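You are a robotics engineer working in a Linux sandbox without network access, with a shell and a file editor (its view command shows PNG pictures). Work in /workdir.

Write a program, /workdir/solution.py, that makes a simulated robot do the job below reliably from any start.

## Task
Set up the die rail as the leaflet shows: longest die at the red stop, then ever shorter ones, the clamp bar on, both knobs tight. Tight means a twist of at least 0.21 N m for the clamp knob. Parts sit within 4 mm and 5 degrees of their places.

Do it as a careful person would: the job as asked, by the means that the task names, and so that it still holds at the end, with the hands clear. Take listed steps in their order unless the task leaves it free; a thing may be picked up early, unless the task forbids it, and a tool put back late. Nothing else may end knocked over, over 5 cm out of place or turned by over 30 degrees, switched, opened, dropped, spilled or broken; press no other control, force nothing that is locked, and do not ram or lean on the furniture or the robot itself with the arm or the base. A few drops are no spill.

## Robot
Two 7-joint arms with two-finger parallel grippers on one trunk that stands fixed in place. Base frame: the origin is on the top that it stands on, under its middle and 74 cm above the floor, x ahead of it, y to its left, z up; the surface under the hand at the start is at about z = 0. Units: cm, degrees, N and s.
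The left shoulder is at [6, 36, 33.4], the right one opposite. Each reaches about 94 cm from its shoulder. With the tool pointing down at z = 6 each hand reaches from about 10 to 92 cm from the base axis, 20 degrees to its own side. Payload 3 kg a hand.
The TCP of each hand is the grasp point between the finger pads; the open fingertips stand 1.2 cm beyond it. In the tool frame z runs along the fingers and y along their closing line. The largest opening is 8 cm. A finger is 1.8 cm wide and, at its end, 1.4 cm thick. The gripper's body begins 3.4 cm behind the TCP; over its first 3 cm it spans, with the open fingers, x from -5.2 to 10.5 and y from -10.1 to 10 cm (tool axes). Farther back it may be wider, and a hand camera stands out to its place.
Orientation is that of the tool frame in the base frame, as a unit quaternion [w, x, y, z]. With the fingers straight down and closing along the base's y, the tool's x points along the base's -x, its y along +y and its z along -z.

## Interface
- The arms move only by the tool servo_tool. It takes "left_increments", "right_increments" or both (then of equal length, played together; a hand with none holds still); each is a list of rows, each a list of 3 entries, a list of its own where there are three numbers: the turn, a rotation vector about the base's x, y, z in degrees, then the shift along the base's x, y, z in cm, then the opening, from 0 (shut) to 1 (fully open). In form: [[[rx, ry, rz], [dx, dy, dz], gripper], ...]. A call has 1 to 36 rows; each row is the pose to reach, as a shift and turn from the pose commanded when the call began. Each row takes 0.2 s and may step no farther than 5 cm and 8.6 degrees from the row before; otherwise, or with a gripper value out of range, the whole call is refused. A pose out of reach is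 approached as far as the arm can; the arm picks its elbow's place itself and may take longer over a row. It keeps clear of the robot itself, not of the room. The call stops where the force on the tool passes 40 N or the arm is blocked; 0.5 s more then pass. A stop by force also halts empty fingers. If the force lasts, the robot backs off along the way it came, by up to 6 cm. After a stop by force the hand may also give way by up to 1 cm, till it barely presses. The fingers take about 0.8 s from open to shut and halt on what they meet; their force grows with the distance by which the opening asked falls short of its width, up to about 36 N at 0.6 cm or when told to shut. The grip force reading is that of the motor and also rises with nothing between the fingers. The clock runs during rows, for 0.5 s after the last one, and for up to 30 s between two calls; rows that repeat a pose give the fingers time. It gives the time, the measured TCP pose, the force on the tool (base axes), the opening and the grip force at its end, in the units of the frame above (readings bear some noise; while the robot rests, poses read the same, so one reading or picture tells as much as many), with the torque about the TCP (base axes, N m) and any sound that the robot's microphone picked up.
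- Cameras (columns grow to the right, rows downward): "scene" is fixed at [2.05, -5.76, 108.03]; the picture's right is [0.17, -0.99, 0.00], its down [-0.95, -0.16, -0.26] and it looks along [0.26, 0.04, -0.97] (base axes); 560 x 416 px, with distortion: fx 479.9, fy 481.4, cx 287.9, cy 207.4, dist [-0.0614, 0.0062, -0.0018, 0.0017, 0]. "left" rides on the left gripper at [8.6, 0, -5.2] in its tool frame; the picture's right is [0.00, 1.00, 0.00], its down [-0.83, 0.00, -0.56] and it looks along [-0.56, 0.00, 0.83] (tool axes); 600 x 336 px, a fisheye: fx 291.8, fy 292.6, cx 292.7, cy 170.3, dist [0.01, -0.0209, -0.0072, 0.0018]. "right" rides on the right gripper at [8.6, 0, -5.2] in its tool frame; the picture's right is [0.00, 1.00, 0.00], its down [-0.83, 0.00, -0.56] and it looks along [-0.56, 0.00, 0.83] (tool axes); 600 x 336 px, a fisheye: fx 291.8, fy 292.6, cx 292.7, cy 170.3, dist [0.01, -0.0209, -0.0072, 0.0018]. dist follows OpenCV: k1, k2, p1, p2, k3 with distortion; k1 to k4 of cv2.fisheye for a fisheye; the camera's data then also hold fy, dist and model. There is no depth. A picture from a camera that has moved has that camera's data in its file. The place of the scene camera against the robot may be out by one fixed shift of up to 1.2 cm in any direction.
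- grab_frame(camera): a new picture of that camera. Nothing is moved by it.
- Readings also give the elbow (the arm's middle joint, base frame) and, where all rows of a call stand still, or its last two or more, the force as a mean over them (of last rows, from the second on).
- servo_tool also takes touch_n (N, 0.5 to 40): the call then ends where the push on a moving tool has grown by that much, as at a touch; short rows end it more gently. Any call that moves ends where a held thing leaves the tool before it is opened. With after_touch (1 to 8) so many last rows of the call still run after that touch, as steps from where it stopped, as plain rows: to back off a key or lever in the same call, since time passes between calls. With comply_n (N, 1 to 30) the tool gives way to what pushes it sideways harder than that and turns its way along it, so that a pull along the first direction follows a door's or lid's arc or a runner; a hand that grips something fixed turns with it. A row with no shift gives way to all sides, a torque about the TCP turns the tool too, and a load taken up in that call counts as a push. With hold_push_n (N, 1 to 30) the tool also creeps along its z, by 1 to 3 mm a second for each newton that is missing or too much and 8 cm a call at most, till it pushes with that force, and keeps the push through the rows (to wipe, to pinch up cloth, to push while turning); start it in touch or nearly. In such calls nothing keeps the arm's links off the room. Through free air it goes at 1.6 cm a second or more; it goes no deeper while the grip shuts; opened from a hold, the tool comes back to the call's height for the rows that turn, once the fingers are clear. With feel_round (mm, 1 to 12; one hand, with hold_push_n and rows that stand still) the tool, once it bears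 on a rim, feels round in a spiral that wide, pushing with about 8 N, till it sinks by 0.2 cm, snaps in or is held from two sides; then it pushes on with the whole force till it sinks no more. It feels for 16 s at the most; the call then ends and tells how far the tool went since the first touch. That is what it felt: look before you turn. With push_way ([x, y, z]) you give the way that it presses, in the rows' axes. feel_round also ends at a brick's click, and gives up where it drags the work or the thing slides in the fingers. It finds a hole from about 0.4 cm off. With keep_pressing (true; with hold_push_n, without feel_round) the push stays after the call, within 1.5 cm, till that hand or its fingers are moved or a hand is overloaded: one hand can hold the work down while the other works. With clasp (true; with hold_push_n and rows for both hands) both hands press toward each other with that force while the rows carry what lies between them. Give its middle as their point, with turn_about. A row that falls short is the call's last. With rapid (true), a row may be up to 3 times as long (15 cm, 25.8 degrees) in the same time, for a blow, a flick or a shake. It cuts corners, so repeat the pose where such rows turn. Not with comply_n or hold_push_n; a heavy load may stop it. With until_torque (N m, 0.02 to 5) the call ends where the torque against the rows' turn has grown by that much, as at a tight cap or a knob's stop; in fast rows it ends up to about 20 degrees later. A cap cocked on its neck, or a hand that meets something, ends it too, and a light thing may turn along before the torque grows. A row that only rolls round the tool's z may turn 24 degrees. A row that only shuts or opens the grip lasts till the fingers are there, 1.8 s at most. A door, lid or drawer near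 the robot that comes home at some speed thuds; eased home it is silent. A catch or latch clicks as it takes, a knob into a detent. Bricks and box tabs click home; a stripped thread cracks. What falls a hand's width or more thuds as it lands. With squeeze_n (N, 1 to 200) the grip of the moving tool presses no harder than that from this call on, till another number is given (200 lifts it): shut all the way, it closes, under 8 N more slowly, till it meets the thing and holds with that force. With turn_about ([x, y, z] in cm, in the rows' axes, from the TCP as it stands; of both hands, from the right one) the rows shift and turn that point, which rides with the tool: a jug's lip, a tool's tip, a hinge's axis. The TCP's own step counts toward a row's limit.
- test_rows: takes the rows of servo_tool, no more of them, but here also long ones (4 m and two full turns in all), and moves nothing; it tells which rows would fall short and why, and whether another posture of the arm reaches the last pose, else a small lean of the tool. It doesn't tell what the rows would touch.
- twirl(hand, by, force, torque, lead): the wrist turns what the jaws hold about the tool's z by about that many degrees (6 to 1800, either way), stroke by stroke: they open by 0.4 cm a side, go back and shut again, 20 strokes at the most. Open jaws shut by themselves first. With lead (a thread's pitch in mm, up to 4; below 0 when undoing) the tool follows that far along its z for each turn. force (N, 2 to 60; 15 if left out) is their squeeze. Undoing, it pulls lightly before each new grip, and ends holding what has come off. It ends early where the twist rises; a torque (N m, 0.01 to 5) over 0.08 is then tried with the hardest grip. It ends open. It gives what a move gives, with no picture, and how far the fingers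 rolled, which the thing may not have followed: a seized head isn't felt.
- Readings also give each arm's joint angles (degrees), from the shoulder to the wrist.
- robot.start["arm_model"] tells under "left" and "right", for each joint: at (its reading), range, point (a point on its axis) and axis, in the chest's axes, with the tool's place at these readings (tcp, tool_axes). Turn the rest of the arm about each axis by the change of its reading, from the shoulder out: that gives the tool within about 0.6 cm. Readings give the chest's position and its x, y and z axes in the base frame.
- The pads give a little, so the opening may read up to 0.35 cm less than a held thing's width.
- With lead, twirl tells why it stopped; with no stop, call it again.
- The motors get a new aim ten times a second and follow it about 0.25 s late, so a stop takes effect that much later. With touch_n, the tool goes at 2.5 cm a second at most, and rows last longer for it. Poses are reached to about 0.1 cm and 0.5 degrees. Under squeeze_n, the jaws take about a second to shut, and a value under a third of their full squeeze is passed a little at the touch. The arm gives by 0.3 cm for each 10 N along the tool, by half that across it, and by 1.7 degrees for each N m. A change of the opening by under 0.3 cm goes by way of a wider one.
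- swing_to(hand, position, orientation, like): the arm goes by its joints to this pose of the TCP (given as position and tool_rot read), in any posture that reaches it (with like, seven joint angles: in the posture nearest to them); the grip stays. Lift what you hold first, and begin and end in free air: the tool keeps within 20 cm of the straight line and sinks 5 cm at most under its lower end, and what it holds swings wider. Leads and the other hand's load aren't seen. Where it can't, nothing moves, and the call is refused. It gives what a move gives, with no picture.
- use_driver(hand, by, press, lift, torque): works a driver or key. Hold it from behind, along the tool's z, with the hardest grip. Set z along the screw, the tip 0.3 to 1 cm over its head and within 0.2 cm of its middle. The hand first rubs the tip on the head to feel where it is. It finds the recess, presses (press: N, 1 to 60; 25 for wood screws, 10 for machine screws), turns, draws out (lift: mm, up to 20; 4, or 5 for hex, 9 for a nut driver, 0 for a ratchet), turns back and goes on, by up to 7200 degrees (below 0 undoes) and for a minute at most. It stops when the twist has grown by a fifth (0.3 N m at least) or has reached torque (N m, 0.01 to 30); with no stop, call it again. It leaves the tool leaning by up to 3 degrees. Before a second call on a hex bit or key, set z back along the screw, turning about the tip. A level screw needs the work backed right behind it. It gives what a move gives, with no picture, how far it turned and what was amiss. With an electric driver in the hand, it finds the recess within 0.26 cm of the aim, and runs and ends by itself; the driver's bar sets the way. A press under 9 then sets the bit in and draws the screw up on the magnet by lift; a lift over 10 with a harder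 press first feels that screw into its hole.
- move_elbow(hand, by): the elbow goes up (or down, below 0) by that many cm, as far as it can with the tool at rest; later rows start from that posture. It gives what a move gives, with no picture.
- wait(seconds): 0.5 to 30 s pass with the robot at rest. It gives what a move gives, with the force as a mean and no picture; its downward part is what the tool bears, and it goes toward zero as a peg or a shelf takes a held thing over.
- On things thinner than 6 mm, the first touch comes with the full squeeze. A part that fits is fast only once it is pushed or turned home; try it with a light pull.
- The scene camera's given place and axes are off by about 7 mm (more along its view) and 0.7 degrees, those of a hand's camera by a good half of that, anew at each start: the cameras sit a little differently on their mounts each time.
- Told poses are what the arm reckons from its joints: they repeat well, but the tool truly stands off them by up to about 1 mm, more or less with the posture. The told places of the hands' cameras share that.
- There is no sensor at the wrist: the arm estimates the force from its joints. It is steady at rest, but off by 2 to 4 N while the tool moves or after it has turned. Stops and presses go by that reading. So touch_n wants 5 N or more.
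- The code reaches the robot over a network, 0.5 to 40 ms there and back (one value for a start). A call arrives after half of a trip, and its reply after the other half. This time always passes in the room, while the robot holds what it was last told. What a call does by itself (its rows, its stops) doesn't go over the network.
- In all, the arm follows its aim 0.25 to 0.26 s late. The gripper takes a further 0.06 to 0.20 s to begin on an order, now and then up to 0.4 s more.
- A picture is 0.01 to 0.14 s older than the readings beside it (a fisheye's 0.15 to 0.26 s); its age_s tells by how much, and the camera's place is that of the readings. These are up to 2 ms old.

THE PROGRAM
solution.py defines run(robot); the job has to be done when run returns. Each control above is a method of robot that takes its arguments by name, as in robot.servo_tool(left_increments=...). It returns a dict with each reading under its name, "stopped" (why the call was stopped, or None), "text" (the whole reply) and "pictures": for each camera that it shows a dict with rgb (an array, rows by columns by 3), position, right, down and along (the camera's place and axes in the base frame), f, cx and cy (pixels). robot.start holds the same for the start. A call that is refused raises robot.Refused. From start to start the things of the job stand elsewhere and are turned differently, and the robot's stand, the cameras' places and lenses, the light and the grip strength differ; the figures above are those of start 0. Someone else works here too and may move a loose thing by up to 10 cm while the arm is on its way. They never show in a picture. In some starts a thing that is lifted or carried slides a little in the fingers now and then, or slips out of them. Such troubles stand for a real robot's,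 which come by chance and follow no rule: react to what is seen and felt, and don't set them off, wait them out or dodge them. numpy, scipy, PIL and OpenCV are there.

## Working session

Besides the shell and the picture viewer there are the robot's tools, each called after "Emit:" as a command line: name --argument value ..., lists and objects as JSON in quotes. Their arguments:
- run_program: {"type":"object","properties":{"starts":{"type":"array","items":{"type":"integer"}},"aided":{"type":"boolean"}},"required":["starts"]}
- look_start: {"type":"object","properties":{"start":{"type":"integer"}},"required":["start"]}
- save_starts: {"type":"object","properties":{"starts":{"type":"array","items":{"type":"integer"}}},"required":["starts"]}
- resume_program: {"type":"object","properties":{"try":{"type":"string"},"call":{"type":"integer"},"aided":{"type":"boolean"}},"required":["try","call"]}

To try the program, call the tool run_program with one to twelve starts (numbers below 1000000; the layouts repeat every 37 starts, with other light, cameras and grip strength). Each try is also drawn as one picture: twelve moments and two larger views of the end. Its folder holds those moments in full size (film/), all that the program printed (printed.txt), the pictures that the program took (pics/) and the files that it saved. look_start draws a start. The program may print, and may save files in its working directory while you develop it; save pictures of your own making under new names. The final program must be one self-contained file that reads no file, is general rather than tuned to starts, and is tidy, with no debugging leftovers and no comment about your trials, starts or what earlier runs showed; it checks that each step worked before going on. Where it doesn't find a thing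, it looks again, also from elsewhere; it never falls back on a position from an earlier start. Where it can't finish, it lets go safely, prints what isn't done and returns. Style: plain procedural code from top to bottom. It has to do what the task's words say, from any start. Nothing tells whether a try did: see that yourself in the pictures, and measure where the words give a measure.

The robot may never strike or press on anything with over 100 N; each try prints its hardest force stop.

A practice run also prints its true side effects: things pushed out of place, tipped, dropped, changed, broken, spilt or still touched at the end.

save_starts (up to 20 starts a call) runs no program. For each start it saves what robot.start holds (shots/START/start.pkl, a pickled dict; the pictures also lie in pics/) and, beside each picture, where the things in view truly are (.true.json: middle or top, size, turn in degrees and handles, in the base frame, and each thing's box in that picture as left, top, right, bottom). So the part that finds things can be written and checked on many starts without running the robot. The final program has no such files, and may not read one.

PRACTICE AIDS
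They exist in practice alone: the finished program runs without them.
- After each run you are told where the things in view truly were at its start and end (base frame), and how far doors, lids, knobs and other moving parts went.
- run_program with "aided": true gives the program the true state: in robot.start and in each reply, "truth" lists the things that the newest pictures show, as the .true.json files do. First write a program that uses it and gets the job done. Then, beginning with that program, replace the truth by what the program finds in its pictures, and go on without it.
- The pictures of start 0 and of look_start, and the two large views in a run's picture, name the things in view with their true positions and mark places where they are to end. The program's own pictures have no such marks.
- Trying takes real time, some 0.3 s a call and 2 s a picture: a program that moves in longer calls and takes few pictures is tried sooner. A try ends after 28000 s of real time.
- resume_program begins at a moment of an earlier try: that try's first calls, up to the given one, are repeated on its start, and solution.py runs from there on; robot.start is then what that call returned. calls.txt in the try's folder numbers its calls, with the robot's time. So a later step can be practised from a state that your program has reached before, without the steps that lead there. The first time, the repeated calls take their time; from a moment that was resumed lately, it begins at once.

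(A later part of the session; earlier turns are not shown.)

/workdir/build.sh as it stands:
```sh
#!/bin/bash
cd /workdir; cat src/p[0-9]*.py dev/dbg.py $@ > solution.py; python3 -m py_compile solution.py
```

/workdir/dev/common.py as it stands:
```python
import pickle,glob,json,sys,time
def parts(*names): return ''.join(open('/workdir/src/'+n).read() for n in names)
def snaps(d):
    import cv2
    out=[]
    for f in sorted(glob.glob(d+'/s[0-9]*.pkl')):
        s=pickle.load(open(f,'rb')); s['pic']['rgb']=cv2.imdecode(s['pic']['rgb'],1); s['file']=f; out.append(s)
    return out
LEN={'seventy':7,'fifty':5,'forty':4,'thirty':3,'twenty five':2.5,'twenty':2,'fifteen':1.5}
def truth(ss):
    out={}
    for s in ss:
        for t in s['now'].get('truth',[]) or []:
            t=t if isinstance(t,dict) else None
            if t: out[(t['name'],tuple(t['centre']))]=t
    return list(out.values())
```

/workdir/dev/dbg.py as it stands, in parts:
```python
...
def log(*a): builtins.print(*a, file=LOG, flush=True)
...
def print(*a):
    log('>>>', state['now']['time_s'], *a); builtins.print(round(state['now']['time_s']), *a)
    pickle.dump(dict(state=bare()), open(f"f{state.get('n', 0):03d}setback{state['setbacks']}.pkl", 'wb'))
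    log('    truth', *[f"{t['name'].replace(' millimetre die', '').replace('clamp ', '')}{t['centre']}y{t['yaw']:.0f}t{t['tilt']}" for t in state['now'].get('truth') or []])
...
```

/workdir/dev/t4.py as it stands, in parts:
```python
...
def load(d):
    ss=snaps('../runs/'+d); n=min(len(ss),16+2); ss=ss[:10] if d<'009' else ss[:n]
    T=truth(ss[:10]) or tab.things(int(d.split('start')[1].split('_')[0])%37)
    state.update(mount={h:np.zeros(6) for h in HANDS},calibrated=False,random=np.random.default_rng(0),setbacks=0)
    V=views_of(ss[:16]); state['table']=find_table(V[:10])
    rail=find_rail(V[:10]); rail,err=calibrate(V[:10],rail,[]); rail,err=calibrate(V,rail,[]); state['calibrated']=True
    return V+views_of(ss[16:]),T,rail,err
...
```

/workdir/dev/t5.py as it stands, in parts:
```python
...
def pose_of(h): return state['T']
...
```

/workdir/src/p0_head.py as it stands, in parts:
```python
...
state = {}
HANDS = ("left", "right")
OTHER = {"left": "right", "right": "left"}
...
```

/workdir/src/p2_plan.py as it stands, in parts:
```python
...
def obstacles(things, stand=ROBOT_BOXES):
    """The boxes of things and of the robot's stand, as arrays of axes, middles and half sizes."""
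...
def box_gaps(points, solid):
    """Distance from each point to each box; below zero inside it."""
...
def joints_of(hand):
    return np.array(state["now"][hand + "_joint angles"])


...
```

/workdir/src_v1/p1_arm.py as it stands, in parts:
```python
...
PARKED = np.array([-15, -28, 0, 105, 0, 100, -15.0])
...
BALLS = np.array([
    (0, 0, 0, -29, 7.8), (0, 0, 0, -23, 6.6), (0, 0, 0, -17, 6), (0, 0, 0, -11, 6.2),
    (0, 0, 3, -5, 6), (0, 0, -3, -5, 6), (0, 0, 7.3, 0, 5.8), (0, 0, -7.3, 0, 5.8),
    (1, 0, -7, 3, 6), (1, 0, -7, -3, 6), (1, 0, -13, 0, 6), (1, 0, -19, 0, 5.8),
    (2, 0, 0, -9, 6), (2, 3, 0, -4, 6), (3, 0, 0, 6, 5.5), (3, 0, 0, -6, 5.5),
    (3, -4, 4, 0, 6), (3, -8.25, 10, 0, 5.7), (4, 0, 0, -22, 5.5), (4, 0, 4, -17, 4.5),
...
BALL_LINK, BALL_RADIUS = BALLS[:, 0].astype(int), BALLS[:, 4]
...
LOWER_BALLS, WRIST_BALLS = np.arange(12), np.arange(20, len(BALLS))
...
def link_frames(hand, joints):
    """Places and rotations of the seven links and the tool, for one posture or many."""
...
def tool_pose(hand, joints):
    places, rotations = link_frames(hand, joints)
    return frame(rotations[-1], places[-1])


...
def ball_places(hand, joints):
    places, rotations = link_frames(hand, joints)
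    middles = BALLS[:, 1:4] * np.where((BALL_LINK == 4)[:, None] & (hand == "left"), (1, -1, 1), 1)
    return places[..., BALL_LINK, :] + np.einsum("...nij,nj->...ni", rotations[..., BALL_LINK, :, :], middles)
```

```bash
cd /workdir && for d in 7 34; do grep -m2 -B8 '^>>>.*met something' runs/018_start$d/log.txt | cut -c1-330 | grep -v truth; done; grep -m1 -A3 PLAN runs/018_start34/log.txt | cut -c1-250
```

```text
   . swing_to 155.9  r [42.58, -45.84, 61.68] F[2.0, -1.8, 2.2] M[-0.13, 0.29, 0.03] w2.59 J[-14, -28, -1, 105, 0, 100, -15] 
   . servo_tool 157.2  l [42.61, 45.8, 61.63] F[-0.8, -1.0, 0.6] M[0.09, -0.19, -0.11] w4.2 J[-15, -28, 0, 105, 0, 100, -15] 
   . swing_to 160.1  l [15.53, -18.79, 15.15] F[1.1, 0.0, -0.7] M[0.09, 0.01, -0.01] w4.2 J[53, 19, 25, 124, 3, 40, 75] 
locate s23 50 mm die moved [-0.14  0.09  0.  ] [ 0.  0. -0.] merit 0.74 at [ 15.39 -18.69   2.6 ] -0.5 | err [0.09 0.01 0.  ] -1.0 0
LENGTH 5.0 4.89
   . servo_tool 162.4  l [15.47, -18.7, 10.75] F[0.6, -0.1, -0.2] M[0.02, 0.18, 0.01] w4.2 J[55, 24, 23, 125, 0, 35, 76] 
   . servo_tool 165.3 {'touch_n': 9} l [15.42, -18.69, 6.27] F[-0.6, -0.2, 0.6] M[-0.03, -0.01, -0.17] w4.21 J[57, 30, 21, 124, -2, 30, 77] stopped in row 12 (left hand): TOUCH
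   . servo_tool 166.3 {'touch_n': 9} l [15.47, -18.72, 6.24] F[1.7, 0.5, 1.5] M[-0.03, 0.04, 0.05] w4.19 J[56, 30, 22, 124, -2, 30, 76] stopped in row 3 (left hand): TOUCH 
>>> 166.3 Trying again: the hand met something above the 50 mm die.
--
PLAN 50 mm die left w 1.6 open 4.2 at [-1.6  0.   4.8] lean 30 30 costs 3.1 0.4 goal
   . swing_to 232.8  r [42.57, -45.81, 61.66] F[2.0, -2.8, 1.7] M[-0.24, 0.36, -0.01] w2.59 J[-16, -28, 1, 105, 0, 100, -15] 
   . servo_tool 233.7  l [42.61, 45.84, 61.63] F[-1.0, -0.5, -0.2] M[0.11, -0.31, 0.14] w4.2 J[-16, -28, 0, 105, 0, 100, -16] 
   . swing_to 236.6  l [13.54, -22.61, 15.76] F[2.4, 1.3, -1.5] M[-0.15, 0.25, 0.24] w4.2 J[35, 34, 44, 112, 7, 52, 68] 
locate s36 50 mm die moved [-0.12  0.11  0.  ] [0.  0.  0.3] merit 0.72 at [ 11.81 -22.44   2.6 ] 177.2 | err [0.01 0.06 0.  ] -3.0 0
LENGTH 5.0 4.99
   . servo_tool 238.7  l [13.52, -22.55, 12.53] F[1.3, 0.9, 0.9] M[-0.18, 0.04, 0.27] w4.2 J[37, 37, 42, 112, 6, 49, 68] 
   . servo_tool 239.4 {'touch_n': 9} l [13.51, -22.55, 12.52] F[0.1, -0.1, -0.2] M[0.01, 0.04, 0.0] w4.2 J[37, 37, 42, 112, 6, 49, 68] 
>>> 239.4 Trying again: the hand met something above the 50 mm die.
   . servo_tool 241.6  r [29.4, -67.13, 33.77] F[2.2, 1.5, -0.1] M[-0.06, 0.25, 0.14] w4.19 J[-34, -18, -11, 135, -20, 81, -37]  head pan, tilt: [4.2, 68.0]
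   . swing_to 242.8  r [29.37, -67.22, 47.75] F[0.6, 0.1, -0.6] M[-0.07, 0.11, 0.12] w4.19 J[-37, -20, -6, 117, -18, 101, -43]  head pan, tilt: [4.2, 68.0]
   . swing_to 245.3  r [56.53, -32.11, 34.59] F[2.4, 0.3, -0.7] M[-0.09, 0.4, -0.07] w4.19 J[-11, 5, 22, 109, -16, 88, 0]  head pan, tilt: [4.2, 68.0]
   . swing_to 248.1  r [20.04, 24.08, 15.16] F[1.2, 0.8, -1.5] M[-0.11, 0.26, 0.07] w4.19 J[32, 55, 54, 86, -23, 83, 49]  head pan, tilt: [4.2, 68.0]
locate s49 70 mm die moved [ 0.   -0.01  0.  ] [ 0.   0.  -0.6] merit 0.75 at [19.8  24.05  2.6 ] -140.5 | err [-0.   -0.05  0.  ] -140.0 0
LENGTH 7.0 6.98
   . servo_tool 251.0  r [19.83, 24.23, 12.41] F[2.3, 0.6, -0.6] M[0.05, 0.34, 0.07] w4.19 J[34, 57, 52, 86, -24, 80, 49]  head pan, tilt: [4.2, 68.0]
   . servo_tool 251.7 {'touch_n': 9} r [19.83, 24.23, 12.29] F[0.0, -0.1, 0.6] M[0.02, 0.01, -0.03] w4.19 J[34, 57, 52, 86, -24, 80, 49]  head pan, tilt: [4.2, 68.0]
>>> 251.7 Trying again: the hand met something above the 70 mm die.
--
   . servo_tool 297.8  r [24.84, -68.45, 33.75] F[-0.1, -0.6, -0.5] M[0.09, -0.03, -0.1] w4.19 J[-44, -21, -6, 139, -21, 79, -43]  head pan, tilt: [4.2, 68.0]
   . swing_to 299.1  r [24.86, -68.42, 47.7] F[-0.5, -1.0, -0.5] M[0.02, 0.0, -0.08] w4.19 J[-47, -24, -2, 121, -19, 99, -49]  head pan, tilt: [4.2, 68.0]
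   . swing_to 301.1  r [56.07, -33.9, 35.69] F[-1.3, -0.5, 0.0] M[0.07, -0.22, -0.04] w4.19 J[-9, 2, 17, 110, -14, 86, -3]  head pan, tilt: [4.2, 68.0]
   . swing_to 303.9  r [20.01, 24.15, 15.79] F[-1.1, 0.6, -0.5] M[-0.08, -0.03, -0.02] w4.19 J[35, 51, 50, 86, -18, 82, 47]  head pan, tilt: [4.2, 68.0]
locate s60 70 mm die moved [-0.    0.01  0.  ] [ 0.   0.  -0.6] merit 0.75 at [19.79 24.04  2.6 ] -140.6 | err [-0.01 -0.06  0.  ] -140.0 0
LENGTH 7.0 6.87
   . servo_tool 306.0  r [19.9, 24.16, 12.27] F[-0.2, -0.8, 0.4] M[0.1, -0.05, -0.07] w4.19 J[36, 54, 48, 87, -19, 78, 47]  head pan, tilt: [4.2, 68.0]
   . servo_tool 307.5 {'touch_n': 9} r [19.82, 24.15, 12.27] F[0.3, 0.1, -0.6] M[0.01, 0.05, 0.0] w4.19 J[36, 54, 48, 87, -19, 78, 47]  head pan, tilt: [4.2, 68.0]
>>> 307.5 Trying again: the hand met something above the 70 mm die.
PLAN 70 mm die right w 1.6 open 4.2 at [-0.1  0.   4.2] lean 20 20 costs 2.6 0.2 goal
   . servo_tool 111.7  r [50.6, -33.42, 19.72] F[1.7, 2.1, -0.8] M[-0.13, 0.36, 0.02] w4.19 J[7, 3, -4, 134, 1, 59, -178]  head pan, tilt: [4.2, 68.0]
   . swing_to 113.0  r [50.66, -33.46, 33.72] F[1.6, 2.2, -2.4] M[-0.11, 0.32, 0.14] w4.19 J[-4, -8, 6, 124, 2, 79, -178]  head pan, tilt: [4.2, 68.0]
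   !! swing_to was refused: it found no way there; nothing moved {'position': [19.9, 24.1, 15.2], 'like': [45.7, 38.3, 33.6, 96.3, -9.0, 67.4, 41.0]}
```

View /workdir/runs/018_start34/film.png

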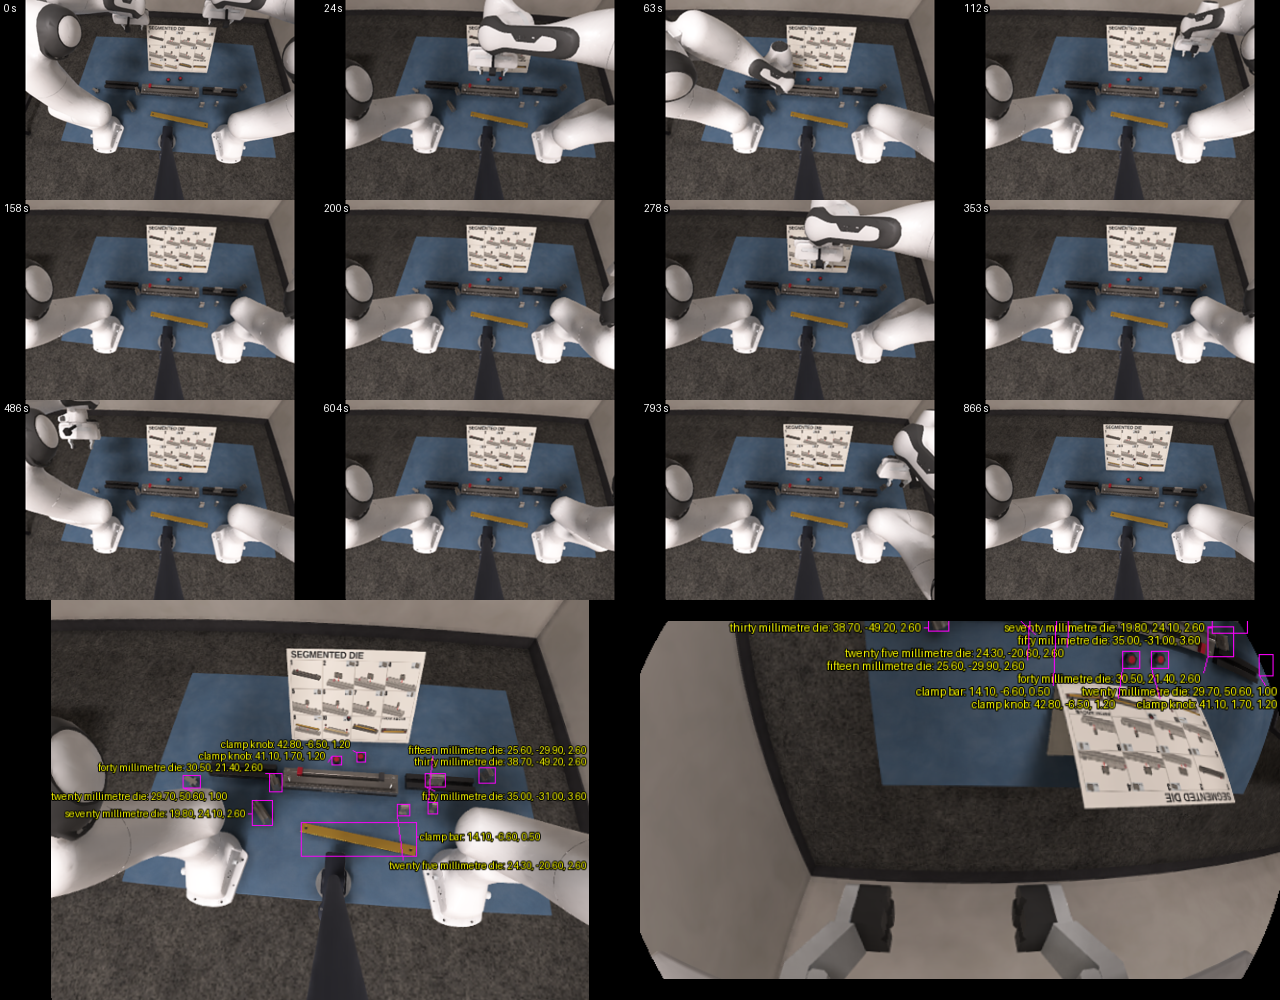

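```bash
cd /workdir && head -c 1500 runs/018_start34/calls.txt | tail -c 500; grep -n '25[0-2]\.[0-9]' runs/018_start34/calls.txt | cut -c1-250; grep -n '23[6-9]\.[0-9]' runs/018_start7/calls.txt | cut -c1-200; python3 - <<'E'
import pickle
for s in range(37):
    d=pickle.load(open(f'/workdir/shots/{s}/start.pkl','rb'))
    ks=[k for k in d if 'head' in k]
    print(s,{k:d[k] for k in ks},[round(x) for x in d['pictures']['scene']['position']],d['chest position'],[round(x,1) for x in d['arm_model']['left']['joints'][0]['point']] if 'joints' in d['arm_model']['left'] else '',end=' | ')
E
```

```text
 grab_frame
57 78.1 s swing_to
58 82.7 s swing_to
59 83.7 s wait
60 83.7 s grab_frame
61 111.7 s servo_tool
62 113.0 s swing_to
63 114.5 s wait
64 119.0 s swing_to
65 121.5 s swing_to
66 122.5 s wait
67 122.5 s grab_frame
68 124.4 s swing_to
69 125.4 s wait
70 125.4 s grab_frame
71 128.1 s swing_to
72 129.1 s wait
73 129.1 s grab_frame
74 131.7 s swing_to
75 132.7 s wait
76 132.7 s grab_frame
77 134.5 s swing_to
78 135.5 s wait
79 135.5 s grab_frame
80 137.2 s swing_to
81 139.2 s swing_to
82 140170:170 251.0 s servo_tool
171:171 251.7 s servo_tool
141:141 236.6 s swing_to
142:142 237.6 s wait
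143:143 237.6 s grab_frame
144:144 238.7 s servo_tool
145:145 239.4 s servo_tool
0 {} [2, -6, 108] [0.0, -0.01, 33.4]  | 1 {} [-5, 2, 108] [0.01, 0.01, 33.4]  | 2 {} [24, -72, 75] [0.0, 0.02, 33.41]  | 3 {} [-1, -18, 106] [0.0, 0.01, 33.4]  | 4 {'head pan, tilt': [11.9, 67.4]} [-10, 1, 87] [0.01, 0.0, 33.41]  | 5 {} [-4, 2, 105] [0.01, -0.01, 33.4]  | 6 {} [4, 79, 71] [-0.01, 0.01, 33.4]  | 7 {} [2, 4, 110] [-0.0, -0.02, 33.38]  | 8 {} [-1, 15, 113] [0.01, -0.01, 33.39]  | 9 {} [7, 1, 109] [-0.02, -0.01, 33.4]  | 10 {} [13, 4, 108] [-0.0, -0.0, 33.4]  | 11 {} [11, 6, 109] [-0.01, -0.0, 33.39]  | 12 {} [5, 5, 105] [-0.02, 0.01, 33.41]  | 13 {} [15, 10, 104] [0.01, 0.01, 33.39]  | 14 {} [-3, 13, 112] [0.01, -0.01, 33.4]  | 15 {} [24, 91, 50] [0.02, 0.0, 33.4]  | 16 {} [-2, -2, 110] [-0.0, -0.0, 33.4]  | 17 {} [-25, 153, 82] [-0.01, -0.0, 33.39]  | 18 {} [1, 5, 113] [0.02, 0.0, 33.39]  | 19 {} [-2, 4, 112] [0.01, 0.02, 33.4]  | 20 {} [-8, -1, 104] [-0.0, 0.01, 33.41]  | 21 {} [11, 89, 54] [0.0, -0.0, 33.4]  | 22 {} [-2, 2, 108] [0.01, -0.0, 33.41]  | 23 {} [4, -18, 106] [0.0, 0.01, 33.39]  | 24 {} [8, 6, 107] [0.0, 0.0, 33.41]  | 25 {} [5, -1, 111] [-0.0, 0.01, 33.39]  | 26 {} [7, -46, 116] [-0.01, -0.0, 33.4]  | 27 {} [11, 69, 68] [0.01, 0.02, 33.4]  | 28 {} [5, 16, 102] [-0.0, -0.0, 33.39]  | 29 {} [8, -20, 104] [-0.01, 0.0, 33.39]  | 30 {} [6, 2, 111] [-0.01, 0.01, 33.41]  | 31 {} [1, -1, 106] [0.01, 0.01, 33.39]  | 32 {} [-9, 5, 107] [0.01, -0.0, 33.41]  | 33 {} [-9, -2, 106] [-0.01, 0.01, 33.38]  | 34 {'head pan, tilt': [4.2, 68.0]} [-10, 0, 87] [0.01, 0.0, 33.4]  | 35 {} [2, 8, 109] [0.0, 0.0, 33.4]  | 36 {} [3, 3, 107] [-0.0, -0.01, 33.4]  | 
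```

```bash
cd /workdir && cat > dev/e6.py <<'E'

def _run(robot):
    state.update(robot=robot, now=robot.start, grip=dict.fromkeys(HANDS, 4.2), held=dict.fromkeys(HANDS), things=[], random=np.random.default_rng(0))
    log(robot.start['text'][:900])
    log({k: state['now'][k] for k in state['now'] if 'joint' in k})
    rows = [[[0, 0, 0], [0, 0, -z], 0.5] for z in (1, 2, 4, 8)]
    t = time.time(); r = robot.test_rows(right_increments=rows); log(time.time() - t, {k: v for k, v in r.items() if k not in ('pictures', 'truth')})
    r = robot.servo_tool(right_increments=rows); log(r['text'][:900], r['stopped'])
    r = robot.test_rows(right_increments=[[[0, 0, 0], [10, -10, 0], 0.5]]); log(r['text'])
    r = robot.test_rows(right_increments=[[[0, 0, 0], [-10, 10, 0], 0.5], [[0, 0, 0], [-10, -20, 0], 0.5], [[0, 0, 0], [80, -20, 0], 0.5]]); log(r['text'])
    try: robot.swing_to(hand='right', position=[19.8, 24.1, 4.2], orientation=state['now']['right_tool_rot'])
    except robot.Refused as e: log('refused', e)
E
./build.sh dev/e6.py
```

```text
(no output)
```

Emit:
resume_program --try "018_start34" --call 171

```text
start 34: the program ran to its end; ended at 254 s after 5 calls; force stops 0; side effects: none; picture: runs/019_start34/film.png
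truly, at the start (base frame, cm): seventy millimetre die middle [19.8, 24.1, 2.6], turned -140.0 degrees; fifty millimetre die middle [35.0, -31.0, 3.6], turned -90.0 degrees; forty millimetre die middle [30.5, 21.4, 2.6], turned -154.0 degrees; thirty millimetre die middle [38.7, -49.2, 2.6], turned -160.0 degrees; twenty five millimetre die middle [24.3, -20.6, 2.6], turned 91.0 degrees; twenty millimetre die middle [29.7, 50.6, 1.0], turned -26.0 degrees; fifteen millimetre die middle [25.6, -29.9, 2.6], turned 84.0 degrees; clamp bar middle [14.1, -6.6, 0.5], turned 82.0 degrees; clamp knob middle [41.1, 1.7, 1.2], turned 40.0 degrees; clamp knob middle [42.8, -6.5, 1.2], turned -11.0 degrees; die leaflet middle [58.8, -4.3, 13.3], turned -88.0 degrees; die holder middle [35.0, 33.5, 1.1], turned -90.0 degrees; die holder middle [35.0, -33.5, 1.1], turned -90.0 degrees
truly, at the end (base frame, cm): seventy millimetre die middle [19.8, 24.1, 2.6], turned -140.0 degrees; fifty millimetre die middle [35.0, -31.0, 3.6], turned -90.0 degrees; forty millimetre die middle [30.5, 21.4, 2.6], turned -154.0 degrees; twenty five millimetre die middle [24.3, -20.6, 2.6], turned 91.0 degrees; twenty millimetre die middle [29.7, 50.6, 1.0], turned -26.0 degrees; fifteen millimetre die middle [25.6, -29.9, 2.6], turned 84.0 degrees; clamp bar middle [14.1, -6.6, 0.5], turned 82.0 degrees; clamp knob middle [41.1, 1.7, 1.2], turned 40.0 degrees; clamp knob middle [42.8, -6.5, 1.2], turned -11.0 degrees; die holder middle [35.0, 33.5, 1.1], turned -90.0 degrees
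```

```bash
cd /workdir && cat runs/019*/log.txt
```

```text
time_s: 252.4
left_position: [42.58, 45.8, 61.65]
left_tool_rot: [0.024, 0.0, 1.0, 0.007]
left_force: [0.6, 1.2, -1.1]
left_moment: [0.11, 0.02, 0.09]
left_gripper_width: 7.99
left_finger_force: 0.0
left_joint angles: [-14.5, -28.0, -0.3, 105.0, -0.2, 100.0, -14.8]
left_elbow: [-1.29, 34.09, 65.21]
right_position: [19.83, 24.16, 12.27]
right_tool_rot: [-0.242, -0.33, 0.908, -0.087]
right_force: [-0.2, 0.1, 0.2]
right_moment: [-0.03, -0.07, 0.06]
right_gripper_width: 4.19
right_finger_force: 0.2
right_joint angles: [33.5, 56.7, 52.3, 86.4, -23.4, 79.7, 49.0]
right_elbow: [26.68, -14.38, 46.6]
right hand out of reach, approached as far as the arm can: row 1 (row 1: the arm would meet the robot's body; short by 0.4 cm and 0.0 degrees)
right joints allow a turn about the tool's z of: [80.0, -160.0]
chest position: [0.01, 0.0, 33.4]
chest axes: [[1.0, 0.0, 0.0], [0.0, 1.0, 0.0], [0.0, 0.0, 1.
{'left_joint angles': [-14.5, -28.0, -0.3, 105.0, -0.2, 100.0, -14.8], 'right_joint angles': [33.5, 56.7, 52.3, 86.4, -23.4, 79.7, 49.0], "right joints allow a turn about the tool's z of": [80.0, -160.0]}
0.2328047752380371 {'stopped': None, 'text': "right hand would fall short: row 1, 2, 3, 4 (row 1: the arm would meet the robot's body; short by 1.0 cm and 0.0 degrees; no clear posture reaches the last pose from here; it does with the tool turned by [0.0, 14.0, -5.0] degrees about the base axes)", 'right hand would fall short': "row 1, 2, 3, 4 (row 1: the arm would meet the robot's body; short by 1.0 cm and 0.0 degrees; no clear posture reaches the last pose from here; it does with the tool turned by [0.0, 14.0, -5.0] degrees about the base axes)"}
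time_s: 253.6
left_position: [42.58, 45.8, 61.65]
left_tool_rot: [0.024, 0.0, 1.0, 0.007]
left_force: [0.2, 1.5, -0.9]
left_moment: [0.1, -0.06, 0.07]
left_gripper_width: 7.99
left_finger_force: 0.2
left_joint angles: [-14.5, -28.0, -0.3, 105.0, -0.2, 100.0, -14.8]
left_elbow: [-1.29, 34.09, 65.21]
right_position: [19.83, 24.16, 12.27]
right_tool_rot: [-0.242, -0.33, 0.908, -0.087]
right_force: [-0.7, 0.1, 0.2]
right_moment: [0.0, -0.09, 0.1]
right_gripper_width: 3.99
right_finger_force: 0.0
right_joint angles: [33.5, 56.7, 52.3, 86.4, -23.4, 79.7, 49.0]
right_elbow: [26.68, -14.38, 46.6]
right hand out of reach, approached as far as the arm can: row 1 (row 1: the arm would meet the robot's body; short by 1.0 cm and 0.0 degrees)
right joints allow a turn about the tool's z of: [80.0, -160.0]
chest position: [0.01, 0.0, 33.4]
chest axes: [[1.0, 0.0, 0.0], [0.0, 1.0, 0.0], [0.0, 0.0, 1.0]] None
every row is in reach
right hand would fall short: row 1, 2, 3 (row 1: the arm would meet the robot's body; short by 14.1 cm and 0.0 degrees; no clear posture reaches the last pose from here)
refused it found no way there; nothing moved
real 3 cpu 1 robot 252.4
```

```bash
cd /workdir/dev && cat > t13.py <<'E'
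from t5 import *
np.set_printoptions(precision=1,suppress=True,linewidth=200)
def show(h,J):
    J=np.array(J,float); P=tool_pose(h,J); a=ball_places(h,J); b=ball_places(OTHER[h],PARKED)
    d=norm(a[:,None]-b,axis=2)-BALL_RADIUS[:,None]-BALL_RADIUS
    print(h,P[:3,3],'x',P[:3,0],'y',P[:3,1],'z',P[:3,2])
    for k in np.argsort(d.ravel())[:3]:
        i,j=divmod(k,len(b)); print('   other',d[i,j].round(1),BALLS[i],a[i],'|',BALLS[j],b[j])
    g=box_gaps(a,obstacles([]))-BALL_RADIUS[:,None]; g[:8]=99
    for k in np.argsort(g.ravel())[:3]:
        i,j=divmod(k,g.shape[1]); print('   box',g[i,j].round(1),BALLS[i],a[i],j)
show('right',[33.5, 56.7, 52.3, 86.4, -23.4, 79.7, 49.0]); show('right',[36, 54, 48, 87, -19, 78, 47]); show('left',[37,37,42,112,6,49,68])
E
python3 t13.py
```

```text
right [19.9 24.2 12.2] x [-0.7 -0.6  0.5] y [-0.6  0.8  0. ] z [-0.4 -0.3 -0.9]
   other 3.0 [ 7.   0.   7.6 -5.6  3. ] [17.2 31.8 17.1] | [  0.   0.   0. -17.   6.] [ 6.  36.  16.4]
   other 3.8 [ 7.   0.   7.6 -8.6  3. ] [18.3 32.7 19.7] | [  0.    0.    0.  -11.    6.2] [ 6.  36.  22.4]
   other 3.9 [4.  0.  8.  0.  4.8] [20.8 23.1 36.1] | [ 0.   0.  -7.3  0.   5.8] [ 7.9 28.9 33.4]
   box 13.1 [ 7.   0.   3.5 -1.   2.6] [18.  27.2 13.1] 2
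   box 15.2 [ 7.   0.   7.6 -5.6  3. ] [17.2 31.8 17.1] 2
   box 17.0 [ 7.   0.  -3.5 -1.   2.6] [22.5 21.8 13.1] 2
right [19.8 24.2 12.1] x [-0.7 -0.5  0.5] y [-0.6  0.8  0. ] z [-0.4 -0.3 -0.9]
   other 3.0 [ 7.   0.   7.6 -5.6  3. ] [17.2 31.8 17. ] | [  0.   0.   0. -17.   6.] [ 6.  36.  16.4]
   other 3.5 [4.  0.  8.  0.  4.8] [20.5 23.4 36. ] | [ 0.   0.  -7.3  0.   5.8] [ 7.9 28.9 33.4]
   other 3.9 [ 7.   0.   7.6 -8.6  3. ] [18.4 32.7 19.6] | [  0.    0.    0.  -11.    6.2] [ 6.  36.  22.4]
   box 12.9 [ 7.   0.   3.5 -1.   2.6] [18.  27.2 13. ] 2
   box 15.1 [ 7.   0.   7.6 -5.6  3. ] [17.2 31.8 17. ] 2
   box 16.9 [ 7.   0.  -3.5 -1.   2.6] [22.4 21.8 13. ] 2
left [ 13.5 -22.6  12.6] x [-0.9  0.   0.5] y [0. 1. 0.] z [-0.5  0.  -0.9]
   other 2.5 [ 7.   0.  -7.6 -5.6  3. ] [ 15.9 -30.3  17.4] | [  0.   0.   0. -17.   6.] [  6.  -36.   16.4]
   other 2.9 [4.  0.  8.  0.  4.8] [ 14.7 -17.6  35.9] | [0.  0.  7.3 0.  5.8] [  7.9 -28.9  33.4]
   other 3.3 [ 7.   0.  -7.6 -5.6  3. ] [ 15.9 -30.3  17.4] | [  0.    0.    0.  -11.    6.2] [  6.  -36.   22.4]
   box 10.7 [ 7.   0.  -3.5 -1.   2.6] [ 13.8 -26.1  13.5] 3
   box 12.3 [ 7.   0.   7.6 -5.6  3. ] [ 16.6 -15.1  17.5] 0
   box 12.8 [ 7.   0.   3.5 -1.   2.6] [ 14.1 -19.1  13.5] 3
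```

```bash
cd /workdir/dev && cat > t14.py <<'E'
from t5 import *
import re
np.set_printoptions(precision=1,suppress=True,linewidth=200)
def line_stats(h,a,b,other):
    L=np.linspace(a,b,40); P=link_frames(h,L)[0][:,-1]
    d=P[-1]-P[0]; t=np.clip((P-P[0])@d/(d@d+1e-9),0,1); dev=norm(P-P[0]-t[:,None]*d,axis=1).max(); sink=min(P[0,2],P[-1,2])-P[:,2].min()
    pl=ball_places(h,L); own=(norm(pl[:,WRIST_BALLS,None]-pl[:,None,LOWER_BALLS],axis=3)-BALL_RADIUS[WRIST_BALLS,None]-BALL_RADIUS[LOWER_BALLS]).min((1,2))
    o=ball_places(OTHER[h],other); ap=(norm(pl[:,:,None]-o,axis=3)-BALL_RADIUS[:,None]-BALL_RADIUS).min((1,2))
    bx=(box_gaps(pl[:,8:],obstacles([])).min(2)-BALL_RADIUS[8:]).min(1)
    return np.array([dev,sink,own.min(),own[0],own[-1],ap.min(),ap[-1],bx.min()])
ok=[];bad=[]
for d in sorted(glob.glob('../runs/018*')):
    J={'l':None,'r':None}; t0=0
    for line in open(d+'/log.txt'):
        if line.startswith('   !!') and 'like' in line:
            like=np.array(eval(line[line.index('{'):])['like']); pos=np.array(eval(line[line.index('{'):])['position'])
            h=min(HANDS,key=lambda h:norm(tool_pose(h,like)[:3,3]-pos))
            s=line_stats(h,J[h[0]],like,J[OTHER[h][0]]); bad.append(s); print(d[-7:],h,s,J[h[0]],like.round())
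        if line.startswith('   .'):
            t=float(line.split()[2])
            for m in re.finditer(r' ([lr]) \[.*?J(\[.*?\])',line):
                new=np.array(eval(m[2]),float); h={'l':'left','r':'right'}[m[1]]
                if 'swing_to' in line and J['l'] is not None and J['r'] is not None: ok.append(np.r_[line_stats(h,J[m[1]],new,J[OTHER[h][0]]),np.abs(new-J[m[1]]).max(),t-t0])
                J[m[1]]=new
            t0=t
ok=np.array(ok); print(len(ok),'dev sink own own0 own1 apart apart1 box span dt')
for i,sg in ((0,-1),(1,-1),(2,1),(5,1),(7,1)): print(i); print(ok[np.argsort(sg*ok[:,i])[:7]])
E
python3 t14.py
```

```text
_start0 left [ 0.5  0.   9.2  9.2 25.  46.  48.2 17.2] [ -1.  -3. -19. 161. -11.  72.  -4.] [ -45.   18.   22.  124.  -21.   78. -190.]
_start0 right [18.4 17.7 14.5 21.2 15.  32.  32.4 17.4] [-16. -22.  15. 150.  12.  42. -23.] [ -70.   50.  122.  146.  -45.   82. -190.]
start13 left [27.4  4.7  5.   5.  31.4 47.1 47.1 18.3] [-125.   21.   64.  162. -129.  -17.   36.] [-30.  34.  -5.  85.  -4. 132.  -7.]
start13 left [11.4  5.9  5.   5.  28.4 48.3 48.3 18.3] [-125.   21.   64.  162. -129.  -17.   36.] [ -46.   17.    0.  127.   24.   62. -154.]
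start13 left [17.7  6.8  6.2  6.2 32.8 46.8 47.  22.1] [-157.   16.  102.  159. -141.  -28.   58.] [-29.  48.  -9.  82.  -3. 120. -10.]
start13 left [ 7.4  2.5  6.2  6.2 28.4 46.8 48.7 22.1] [-157.   16.  102.  159. -141.  -28.   58.] [ -50.   18.   -1.  126.   21.   64. -157.]
start13 left [29.3  4.9  5.   5.  32.2 46.9 46.9 18.2] [-123.   20.   61.  163. -125.  -18.   30.] [-28.  39.  -7.  76.  -2. 135.  -7.]
start13 left [ 9.5  4.7  5.   5.  27.3 49.8 50.3 18.2] [-123.   20.   61.  163. -125.  -18.   30.] [ -64.   12.   16.  138.   36.   49. -139.]
start13 left [15.2  7.8  6.3  6.3 28.8 46.1 46.1 22. ] [-157.   14.  102.  159. -139.  -29.   56.] [-10.  33. -20. 103. -22. 108. -28.]
start13 left [ 8.1  2.4  6.3  6.3 27.6 46.8 48.2 22. ] [-157.   14.  102.  159. -139.  -29.   56.] [ -45.   15.   -3.  131.   23.   62. -157.]
start13 left [14.4  7.1  6.6  6.6 32.1 46.8 49.4 22.2] [-157.   14.  103.  159. -139.  -28.   56.] [-56.  34.  -4. 108.  30. 104.  17.]
start13 left [20.6  1.2  6.6  6.6 30.7 46.3 46.3 22.2] [-157.   14.  103.  159. -139.  -28.   56.] [ -16.   30.    6.  105.    6.   76. -166.]
start13 left [12.3  8.   6.5  6.5 22.5 46.1 46.1 22.5] [-154.   14.  101.  159. -138.  -28.   54.] [ -4.  18. -19. 127. -45.  90. -31.]
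start13 left [ 7.2  1.6  4.6  6.5 25.3 47.  49.7 22.5] [-154.   14.  101.  159. -138.  -28.   54.] [ -58.    7.    7.  146.   56.   39. -133.]
start13 left [22.4  0.  29.3 30.2 29.3  2.   2.  12.2] [-15. -28.   0. 105.   0. 100. -15.] [  44.   36.   35.  100.  -22.   62. -163.]
start13 left [22.5  0.  29.1 30.2 29.1  1.8  1.8  7.2] [-15. -28.   0. 105.   0. 100. -15.] [  66.   27.   10.  109.   -6.   44. -172.]
start13 right [ 6.   4.3 11.9 11.9 17.1 25.9 26.2 13.8] [  21.  -20.   23.  168.   20.   41. -163.] [ -44.   27.   98.  139.  -38.   61. -190.]
start13 right [19.1 18.  14.6 22.2 14.7 27.7 28.2 18. ] [ 10. -19.  13. 147.  10.  42. -25.] [-62.  48. 114. 145. -46.  58.  -7.]
_start2 right [ 1.9  1.  18.7 18.7 22.2 37.1 37.1 18.8] [ -28.   17.   52.  137.  -34.   66. -190.] [ 37.  23.  -2. 126. -50.  88. -25.]
_start2 left [ 3.5  0.  22.6 22.6 29.7 46.4 46.4 24.2] [-16.   5.  19. 149. 107.  35.  33.] [ -16.   19.   15.  124.   32.   64. -142.]
start34 right [12.5  0.  27.1 27.1 30.8  2.   2.  12. ] [  -4.   -8.    6.  124.    2.   79. -178.] [46. 38. 34. 96. -9. 67. 41.]
start34 right [30.1  0.  19.9 19.9 29.6  1.6  1.6  9.7] [-39. -29.  -4. 145. -18.  83. -37.] [ 53.  31.  25. 105.  -8.  55.  41.]
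start34 right [28.4  0.  19.5 19.5 29.2  1.7  1.7 11.3] [-36. -32.  -3. 147. -16.  84. -34.] [ 47.  33.  32. 105. -13.  56.  44.]
start34 right [30.5  0.  23.5 23.5 29.6  1.5  1.5  9.7] [-41. -24.  -1. 133. -17.  90. -40.] [  53.   31.   25.  105.   -8.   55. -139.]
start34 right [30.1  0.  23.2 23.2 29.3  1.7  1.7 11.1] [-42. -17.  -1. 135. -16.  81. -37.] [ 48.  32.  31. 105. -12.  56.  44.]
start34 right [27.8  0.  19.8 19.8 29.2  1.6  1.6 11.2] [-30. -29.  -7. 145. -17.  85. -31.] [ 47.  33.  32. 105. -13.  56.  44.]
_start5 left [21.   0.  28.3 28.3 30.2 11.  45.6 11.9] [ 50.  30.  14. 114.  -6.  29. -24.] [-15. -28.   0. 105.   0. 100. -15.]
_start7 left [23.5  0.  30.2 30.2 30.9  2.2  2.2 10.2] [-15. -28.   0. 105.   0. 100. -15.] [ 51.  29.  26. 111.  20.  54.  59.]
_start7 left [23.5  0.  30.2 30.2 30.9  2.2  2.2 10.2] [-15. -28.   0. 105.   0. 100. -15.] [  52.   29.   26.  111.   20.   54. -121.]
_start7 left [23.2  0.  30.2 30.2 30.9  2.2  2.2 10.2] [-14. -28.   0. 105.   0. 100. -14.] [  52.   29.   26.  111.   21.   54. -121.]
_start7 left [23.5  0.  30.2 30.2 30.9  2.3  2.3 10.2] [-15. -28.   0. 105.   0. 100. -15.] [ 52.  29.  26. 111.  20.  54.  59.]
_start7 left [23.2  0.  30.2 30.2 30.9  2.2  2.2 10.2] [-14. -28.   0. 105.   0. 100. -15.] [  52.   29.   26.  111.   20.   54. -121.]
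1298 dev sink own own0 own1 apart apart1 box span dt
0
[[ 32.3   0.   24.5  24.5  31.    3.7   3.7  15.1  94.    3.9]
 [ 31.9   0.   19.4  19.4  29.4   3.6   3.6  15.4  89.    3.4]
 [ 31.9   0.   26.   26.   31.2   2.5   2.5  14.8  92.    3.6]
 [ 31.3   2.3   5.   30.2   5.   45.   49.8  18.2 129.    4.4]
 [ 31.2   2.4   4.9  30.2   4.9  45.   49.7  18.2 126.    5.4]
 [ 31.1   2.3   4.6  30.2   4.6  45.   49.4  18.1 131.    5.7]
 [ 31.1   2.3   4.7  30.2   4.7  44.9  49.6  18.1 127.    4.7]]
1
[[ 10.1   9.2  32.2  33.5  32.2  44.7  46.5  21.4  69.    2.8]
 [ 10.6   6.6  16.9  27.7  16.9  46.4  46.4  24.2 156.    4.5]
 [ 25.8   6.    9.8  30.2   9.8  11.7  11.7   8.2 103.    3.6]
 [ 18.5   5.3   4.8   5.3  27.   50.1  52.7  18.4 201.    6.3]
 [ 10.3   5.2  15.1  25.5  15.1   5.   31.8   4.8 121.    4.2]
 [  7.5   4.9  14.4  21.8  14.4  12.3  27.1   6.6 269.    7. ]
 [ 18.9   4.4   4.1  27.7   4.1  46.1  49.3  17.4 218.    6. ]]
2
[[ 18.9   4.4   4.1  27.7   4.1  46.1  49.3  17.4 218.    6. ]
 [  1.2   0.    4.3   4.7   5.6  30.1  30.3  10.6  28.    1.5]
 [ 23.6   3.2   4.6   4.6  28.5  20.   20.   15.8 175.    5.7]
 [ 31.1   2.3   4.6  30.2   4.6  45.   49.4  18.1 131.    5.7]
 [  1.9   0.    4.7   9.8   4.7  28.6  30.1   3.3  55.    2.3]
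 [ 31.1   2.3   4.7  30.2   4.7  44.9  49.6  18.1 127.    4.7]
 [ 18.5   5.3   4.8   5.3  27.   50.1  52.7  18.4 201.    6.3]]
5
[[ 24.6   0.   29.6  30.2  29.6   1.8   1.8  12.9  96.    3. ]
 [ 24.6   0.   29.6  30.2  29.6   1.8   1.8  12.9  96.    3.1]
 [ 29.    0.   23.3  23.3  30.5   2.    2.   13.6  78.    3.1]
 [ 24.4   0.   25.8  30.2  25.8   2.2   2.2   5.6 155.    5.1]
 [ 24.2   0.   29.7  30.2  29.7   2.2   2.2  13.3  83.    3.4]
 [ 23.9   0.   29.7  30.2  29.7   2.2   2.2  13.3  83.    2.9]
 [ 24.3   0.   29.7  30.2  29.7   2.2   2.2  13.3  83.    2.8]]
7
[[ 11.4   0.   25.9  25.9  30.2  28.3  45.8   3.2  76.    2.9]
 [  1.9   0.    4.7   9.8   4.7  28.6  30.1   3.3  55.    2.3]
 [ 15.9   0.    5.6   5.6  27.7  27.3  30.8   3.6 139.    4.7]
 [ 13.2   0.    6.7   6.7  30.2  29.3  46.1   3.6  80.    3. ]
 [  0.6   0.   22.8  26.   22.8  23.1  23.1   3.7  17.    1.2]
 [  0.7   0.   22.8  22.8  25.9  23.1  28.3   3.7  16.    2.3]
 [  4.8   2.2  17.6  18.   18.    9.   30.9   4.1  70.    2.8]]
```

```bash
cd /workdir/dev && cat > t15.py <<'E'
from t5 import *
import re
np.set_printoptions(precision=1,suppress=True,linewidth=200)
def stats(h,a,b):
    L=np.linspace(a,b,40); P,R=link_frames(h,L); P=P[:,-1]; R=R[:,-1]
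    d=P[-1]-P[0]; t=np.clip((P-P[0])@d/(d@d+1e-9),0,1); dev=norm(P-P[0]-t[:,None]*d,axis=1).max(); sink=min(P[0,2],P[-1,2])-P[:,2].min()
    lean=np.degrees(np.arccos(-R[:,2,2].clip(-1,1))); rot=Rotation.from_matrix(R)
    tot=np.degrees((rot[1:]*rot[:-1].inv()).magnitude()).sum(); net=np.degrees((rot[-1]*rot[0].inv()).magnitude())
    up=np.degrees(np.arccos((R[:,2]@R[0,2]).clip(-1,1)))
    return np.array([dev,sink,lean[0],lean.max(),lean[-1],up.max(),up[-1],tot,net,np.abs(b-a).max(),P[0,2],P[-1,2]])
rows=[]
for d in sorted(glob.glob('../runs/018*')):
    J={'l':None,'r':None}; W={'l':8,'r':8}; held={'l':False,'r':False}
    for line in open(d+'/log.txt'):
        if line.startswith('   !!') and 'like' in line:
            like=np.array(eval(line[line.index('{'):])['like']); pos=np.array(eval(line[line.index('{'):])['position'])
            h=min(HANDS,key=lambda h:norm(tool_pose(h,like)[:3,3]-pos))
            if held[h[0]]: rows.append(('BAD',d[-2:],stats(h,J[h[0]],like)))
        if line.startswith('   .'):
            for m in re.finditer(r' ([lr]) \[.*?w([0-9.]+) J(\[.*?\])',line):
                new=np.array(eval(m[3]),float); h={'l':'left','r':'right'}[m[1]]; w=float(m[2])
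                if 'swing_to' in line and held[m[1]]: rows.append(('ok ',d[-2:],stats(h,J[m[1]],new)))
                J[m[1]]=new; held[m[1]]=any(abs(w-x)<0.06 for x in (1.58,4.98,6.98,2.98,3.98,2.48,1.98,1.48)) and abs(w-2.6)>0.05
print('dev sink lean0 leanmax lean1 upmax up1 tot net span z0 z1')
for r in sorted(rows,key=lambda r:-r[2][7])[:45]: print(*r)
E
python3 t15.py
```

```text
dev sink lean0 leanmax lean1 upmax up1 tot net span z0 z1
ok  13 [  7.5   4.9   0.7  12.1   0.8  11.8   1.5 278.1  84.2 269.   15.4  21.3]
BAD t0 [ 18.4  17.7  10.2  34.    9.9  31.1   0.3 266.4 103.  167.   29.3  29.2]
ok  t2 [  0.9   0.   50.6  50.6  39.1  89.8  89.7 233.6 133.6 206.   12.8  15.3]
BAD t2 [  3.5   0.   49.9  51.4  39.9  91.2  89.8 232.9 132.4 175.   14.4  15.2]
ok  13 [ 18.5   5.3  32.3  70.2  70.2 102.5 102.5 214.7 176.9 201.   12.7  21.2]
ok  t0 [  1.4   0.2  32.   69.7  69.7 101.7 101.7 196.7 167.1 174.   13.1  15.3]
BAD 13 [ 14.4   7.1  31.7  70.1  70.1 101.7 101.7 191.8 145.2 169.2  18.7  15. ]
ok  t7 [  3.1   1.   19.8  19.8  19.7  16.9   0.5 190.4 172.5 164.   14.9  21.4]
ok  t0 [  3.9   3.6  11.3  12.9  12.9  19.2   1.7 186.3 178.3 230.   12.1  12.5]
BAD t0 [  0.5   0.   50.4  50.4  40.   90.9  90.4 185.2 174.9 186.   12.8  15.1]
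ok  t0 [  1.    0.   10.2  10.2  10.    8.2   0.3 181.8 178.9 161.   29.3  15. ]
BAD 13 [ 20.6   1.2  31.7  36.1  32.3  48.2   0.8 174.1 120.2 222.   18.7  12.8]
ok  t5 [  0.5   0.    0.4   1.4   1.4   1.2   1.2 173.2 173.1 160.   12.5  13.2]
BAD t2 [  1.9   1.   32.2  70.   70.  102.2 102.2 166.3 160.7 165.   12.7  15.6]
BAD 13 [ 17.7   6.8  32.9  70.   70.  102.9 102.9 164.9 115.4 147.6  19.   15. ]
ok  13 [  2.4   0.6  20.2  20.4  20.4  14.5   0.2 162.4 159.6 141.   15.3  14.8]
ok  t0 [  4.6   1.3   9.6  17.   17.   15.5  10.5 160.2 158.7 113.   15.3  24. ]
ok  t5 [  6.6   0.   19.7  20.3  20.3   1.2   0.8 154.8 154.8  94.   15.3  14.8]
BAD 13 [ 27.4   4.7  32.   70.   70.  102.  102.  152.9 114.6 148.5  13.   29. ]
BAD 13 [ 29.3   4.9  32.3  70.   70.  102.3 102.3 152.1 115.2 153.1  12.9  29. ]
ok  13 [  1.4   0.   10.1  10.6  10.6   6.7   0.6 150.1 149.4 141.   15.2  15.4]
ok  t2 [  2.3   0.9  32.2  32.2  32.    7.8   0.9 149.2 148.4  84.   12.7  12.8]
ok  13 [  0.9   0.   10.2  11.   11.    7.5   1.1 149.1 148.3 153.   29.6  14.8]
BAD 13 [ 15.2   7.8  32.3  69.9  69.9 102.2 102.2 142.3 105.7 146.5  18.8  21. ]
BAD 13 [  7.4   2.5  32.9  34.3  32.2  42.8   0.6 135.7  60.4 215.   19.   12.8]
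BAD 13 [  8.1   2.4  32.3  33.3  32.3  42.4   0.5 134.   60.5 213.   18.8  12.8]
ok  t2 [  9.5   2.7  32.   69.2  69.2 101.1 101.1 130.4 101.1 108.   13.2  15.8]
ok  t5 [  1.5   0.   10.4  11.   11.    6.9   0.9 125.5 124.6 143.   15.1  15.4]
BAD 13 [ 12.3   8.   32.1  70.   70.  102.1 102.1 123.7 102.2 150.1  18.6  21. ]
ok  t0 [  3.5   0.   49.5  49.5  40.2  89.7  89.7 123.6 107.4 141.   12.8  15.7]
ok  t0 [ 11.7   0.    0.1   0.6   0.6   0.6   0.5 120.6 120.6  68.   15.2  15. ]
ok  t0 [  0.7   0.2   9.9  10.4  10.4   4.5   0.8 119.9 119.5 116.   15.2  15.4]
BAD 13 [ 11.4   5.9  32.   32.3  32.3  41.2   0.3 119.6  60.3 190.   13.   12.8]
ok  t0 [  3.5   2.7  40.9  69.8  69.8  68.4  68.4 107.9 107.   67.   30.8  29. ]
ok  t5 [ 15.9   0.   20.9  20.9  20.2  15.7   0.9  98.5  91.8 139.   15.1  15. ]
ok  t5 [ 13.9   0.4  20.7  23.6  19.2  20.3   1.6  97.6  86.2 101.   15.   15.6]
BAD 13 [  9.5   4.7  32.3  32.3  32.3  34.4   0.1  91.   29.8 169.   12.9  12.8]
ok  t0 [ 1.1  0.   0.   0.9  0.4  0.9  0.4 90.8 90.8 92.  15.1 14.7]
ok  t0 [ 3.9  0.7 50.4 50.4 50.4  5.1  0.4 90.5 89.8 52.  12.8 13.1]
ok  t0 [13.7  0.   0.3  3.6  3.   3.9  3.2 90.3 89.9 77.  12.4 61.6]
ok  t2 [ 1.8  0.  10.1 10.1  9.9  2.5  0.9 90.3 90.2 83.  15.  15.3]
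ok  t2 [  3.8   0.1  10.   10.    9.8   4.7   0.4  90.   89.4 125.   16.1  15.8]
ok  t0 [ 0.9  0.7  0.3  1.2  0.5  1.2  0.3 89.9 89.9 61.  13.4 12.9]
BAD 13 [ 6.   4.3 10.1 25.9  9.9 15.9  0.3 89.9 81.3 75.3 15.2 21.2]
ok  t0 [13.2  0.   0.8  3.   3.   3.   3.  89.3 89.2 79.  12.6 61.6]
```

```bash
cd /workdir && grep -n -A1 ' 177\.9 s' runs/018_start2/calls.txt; grep -n -A1 ' 137\.0 s' runs/018_start13/calls.txt; cat > dev/e6.py <<'E'

def try_swing(hand, joints, like=True):
    pose = tool_pose(hand, joints); x, y, z, w = Rotation.from_matrix(pose[:3, :3]).as_quat().tolist(); t0 = state['now']['time_s']; t = time.time()
    try:
        r = state['robot'].swing_to(hand=hand, position=pose[:3, 3].tolist(), orientation=[w, x, y, z], **({'like': list(map(float, joints))} if like else {}))
    except state['robot'].Refused as e:
        log('  refused', np.round(joints), round(time.time() - t, 1), e); return False
    state['now'] = {**state['now'], **r}
    log('  ok', np.round(joints), joints_of(hand), 'dt', round(r['time_s'] - t0, 1), round(time.time() - t, 1), [l for l in r['text'].split('\n') if not l.startswith(('left_', 'right_', 'chest', 'time'))]); return True
def _run(robot):
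    state.update(robot=robot, now=robot.start, grip=dict.fromkeys(HANDS, 0), held=dict.fromkeys(HANDS), things=[], random=np.random.default_rng(0))
    hand, goal = ('right', np.array([36.9, 23.3, -2.3, 126.4, -50.1, 88.0, -25.0])) if pose_of('right')[2, 3] < 20 else ('left', np.array([-45.6, 17.4, 0.0, 127.3, 23.9, 62.5, -154.0]))
    start = joints_of(hand); log(start)
    for rep in range(2):
        for _ in range(6):
            here = joints_of(hand)
            for f in (1, 1, 0.95, 0.9, 0.8, 0.65, 0.5, 0.3, 0.15):
                log('f', f)
                if try_swing(hand, here + f * (goal - here)): break
            if f == 1: break
        log('BACK'); start, goal = goal, start
    try_swing(hand, goal, False)
E
./build.sh dev/e6.py
```

```text
99:99 177.9 s servo_tool
100-100 179.5 s wait
70:70 137.0 s servo_tool
71-71 138.6 s wait
```

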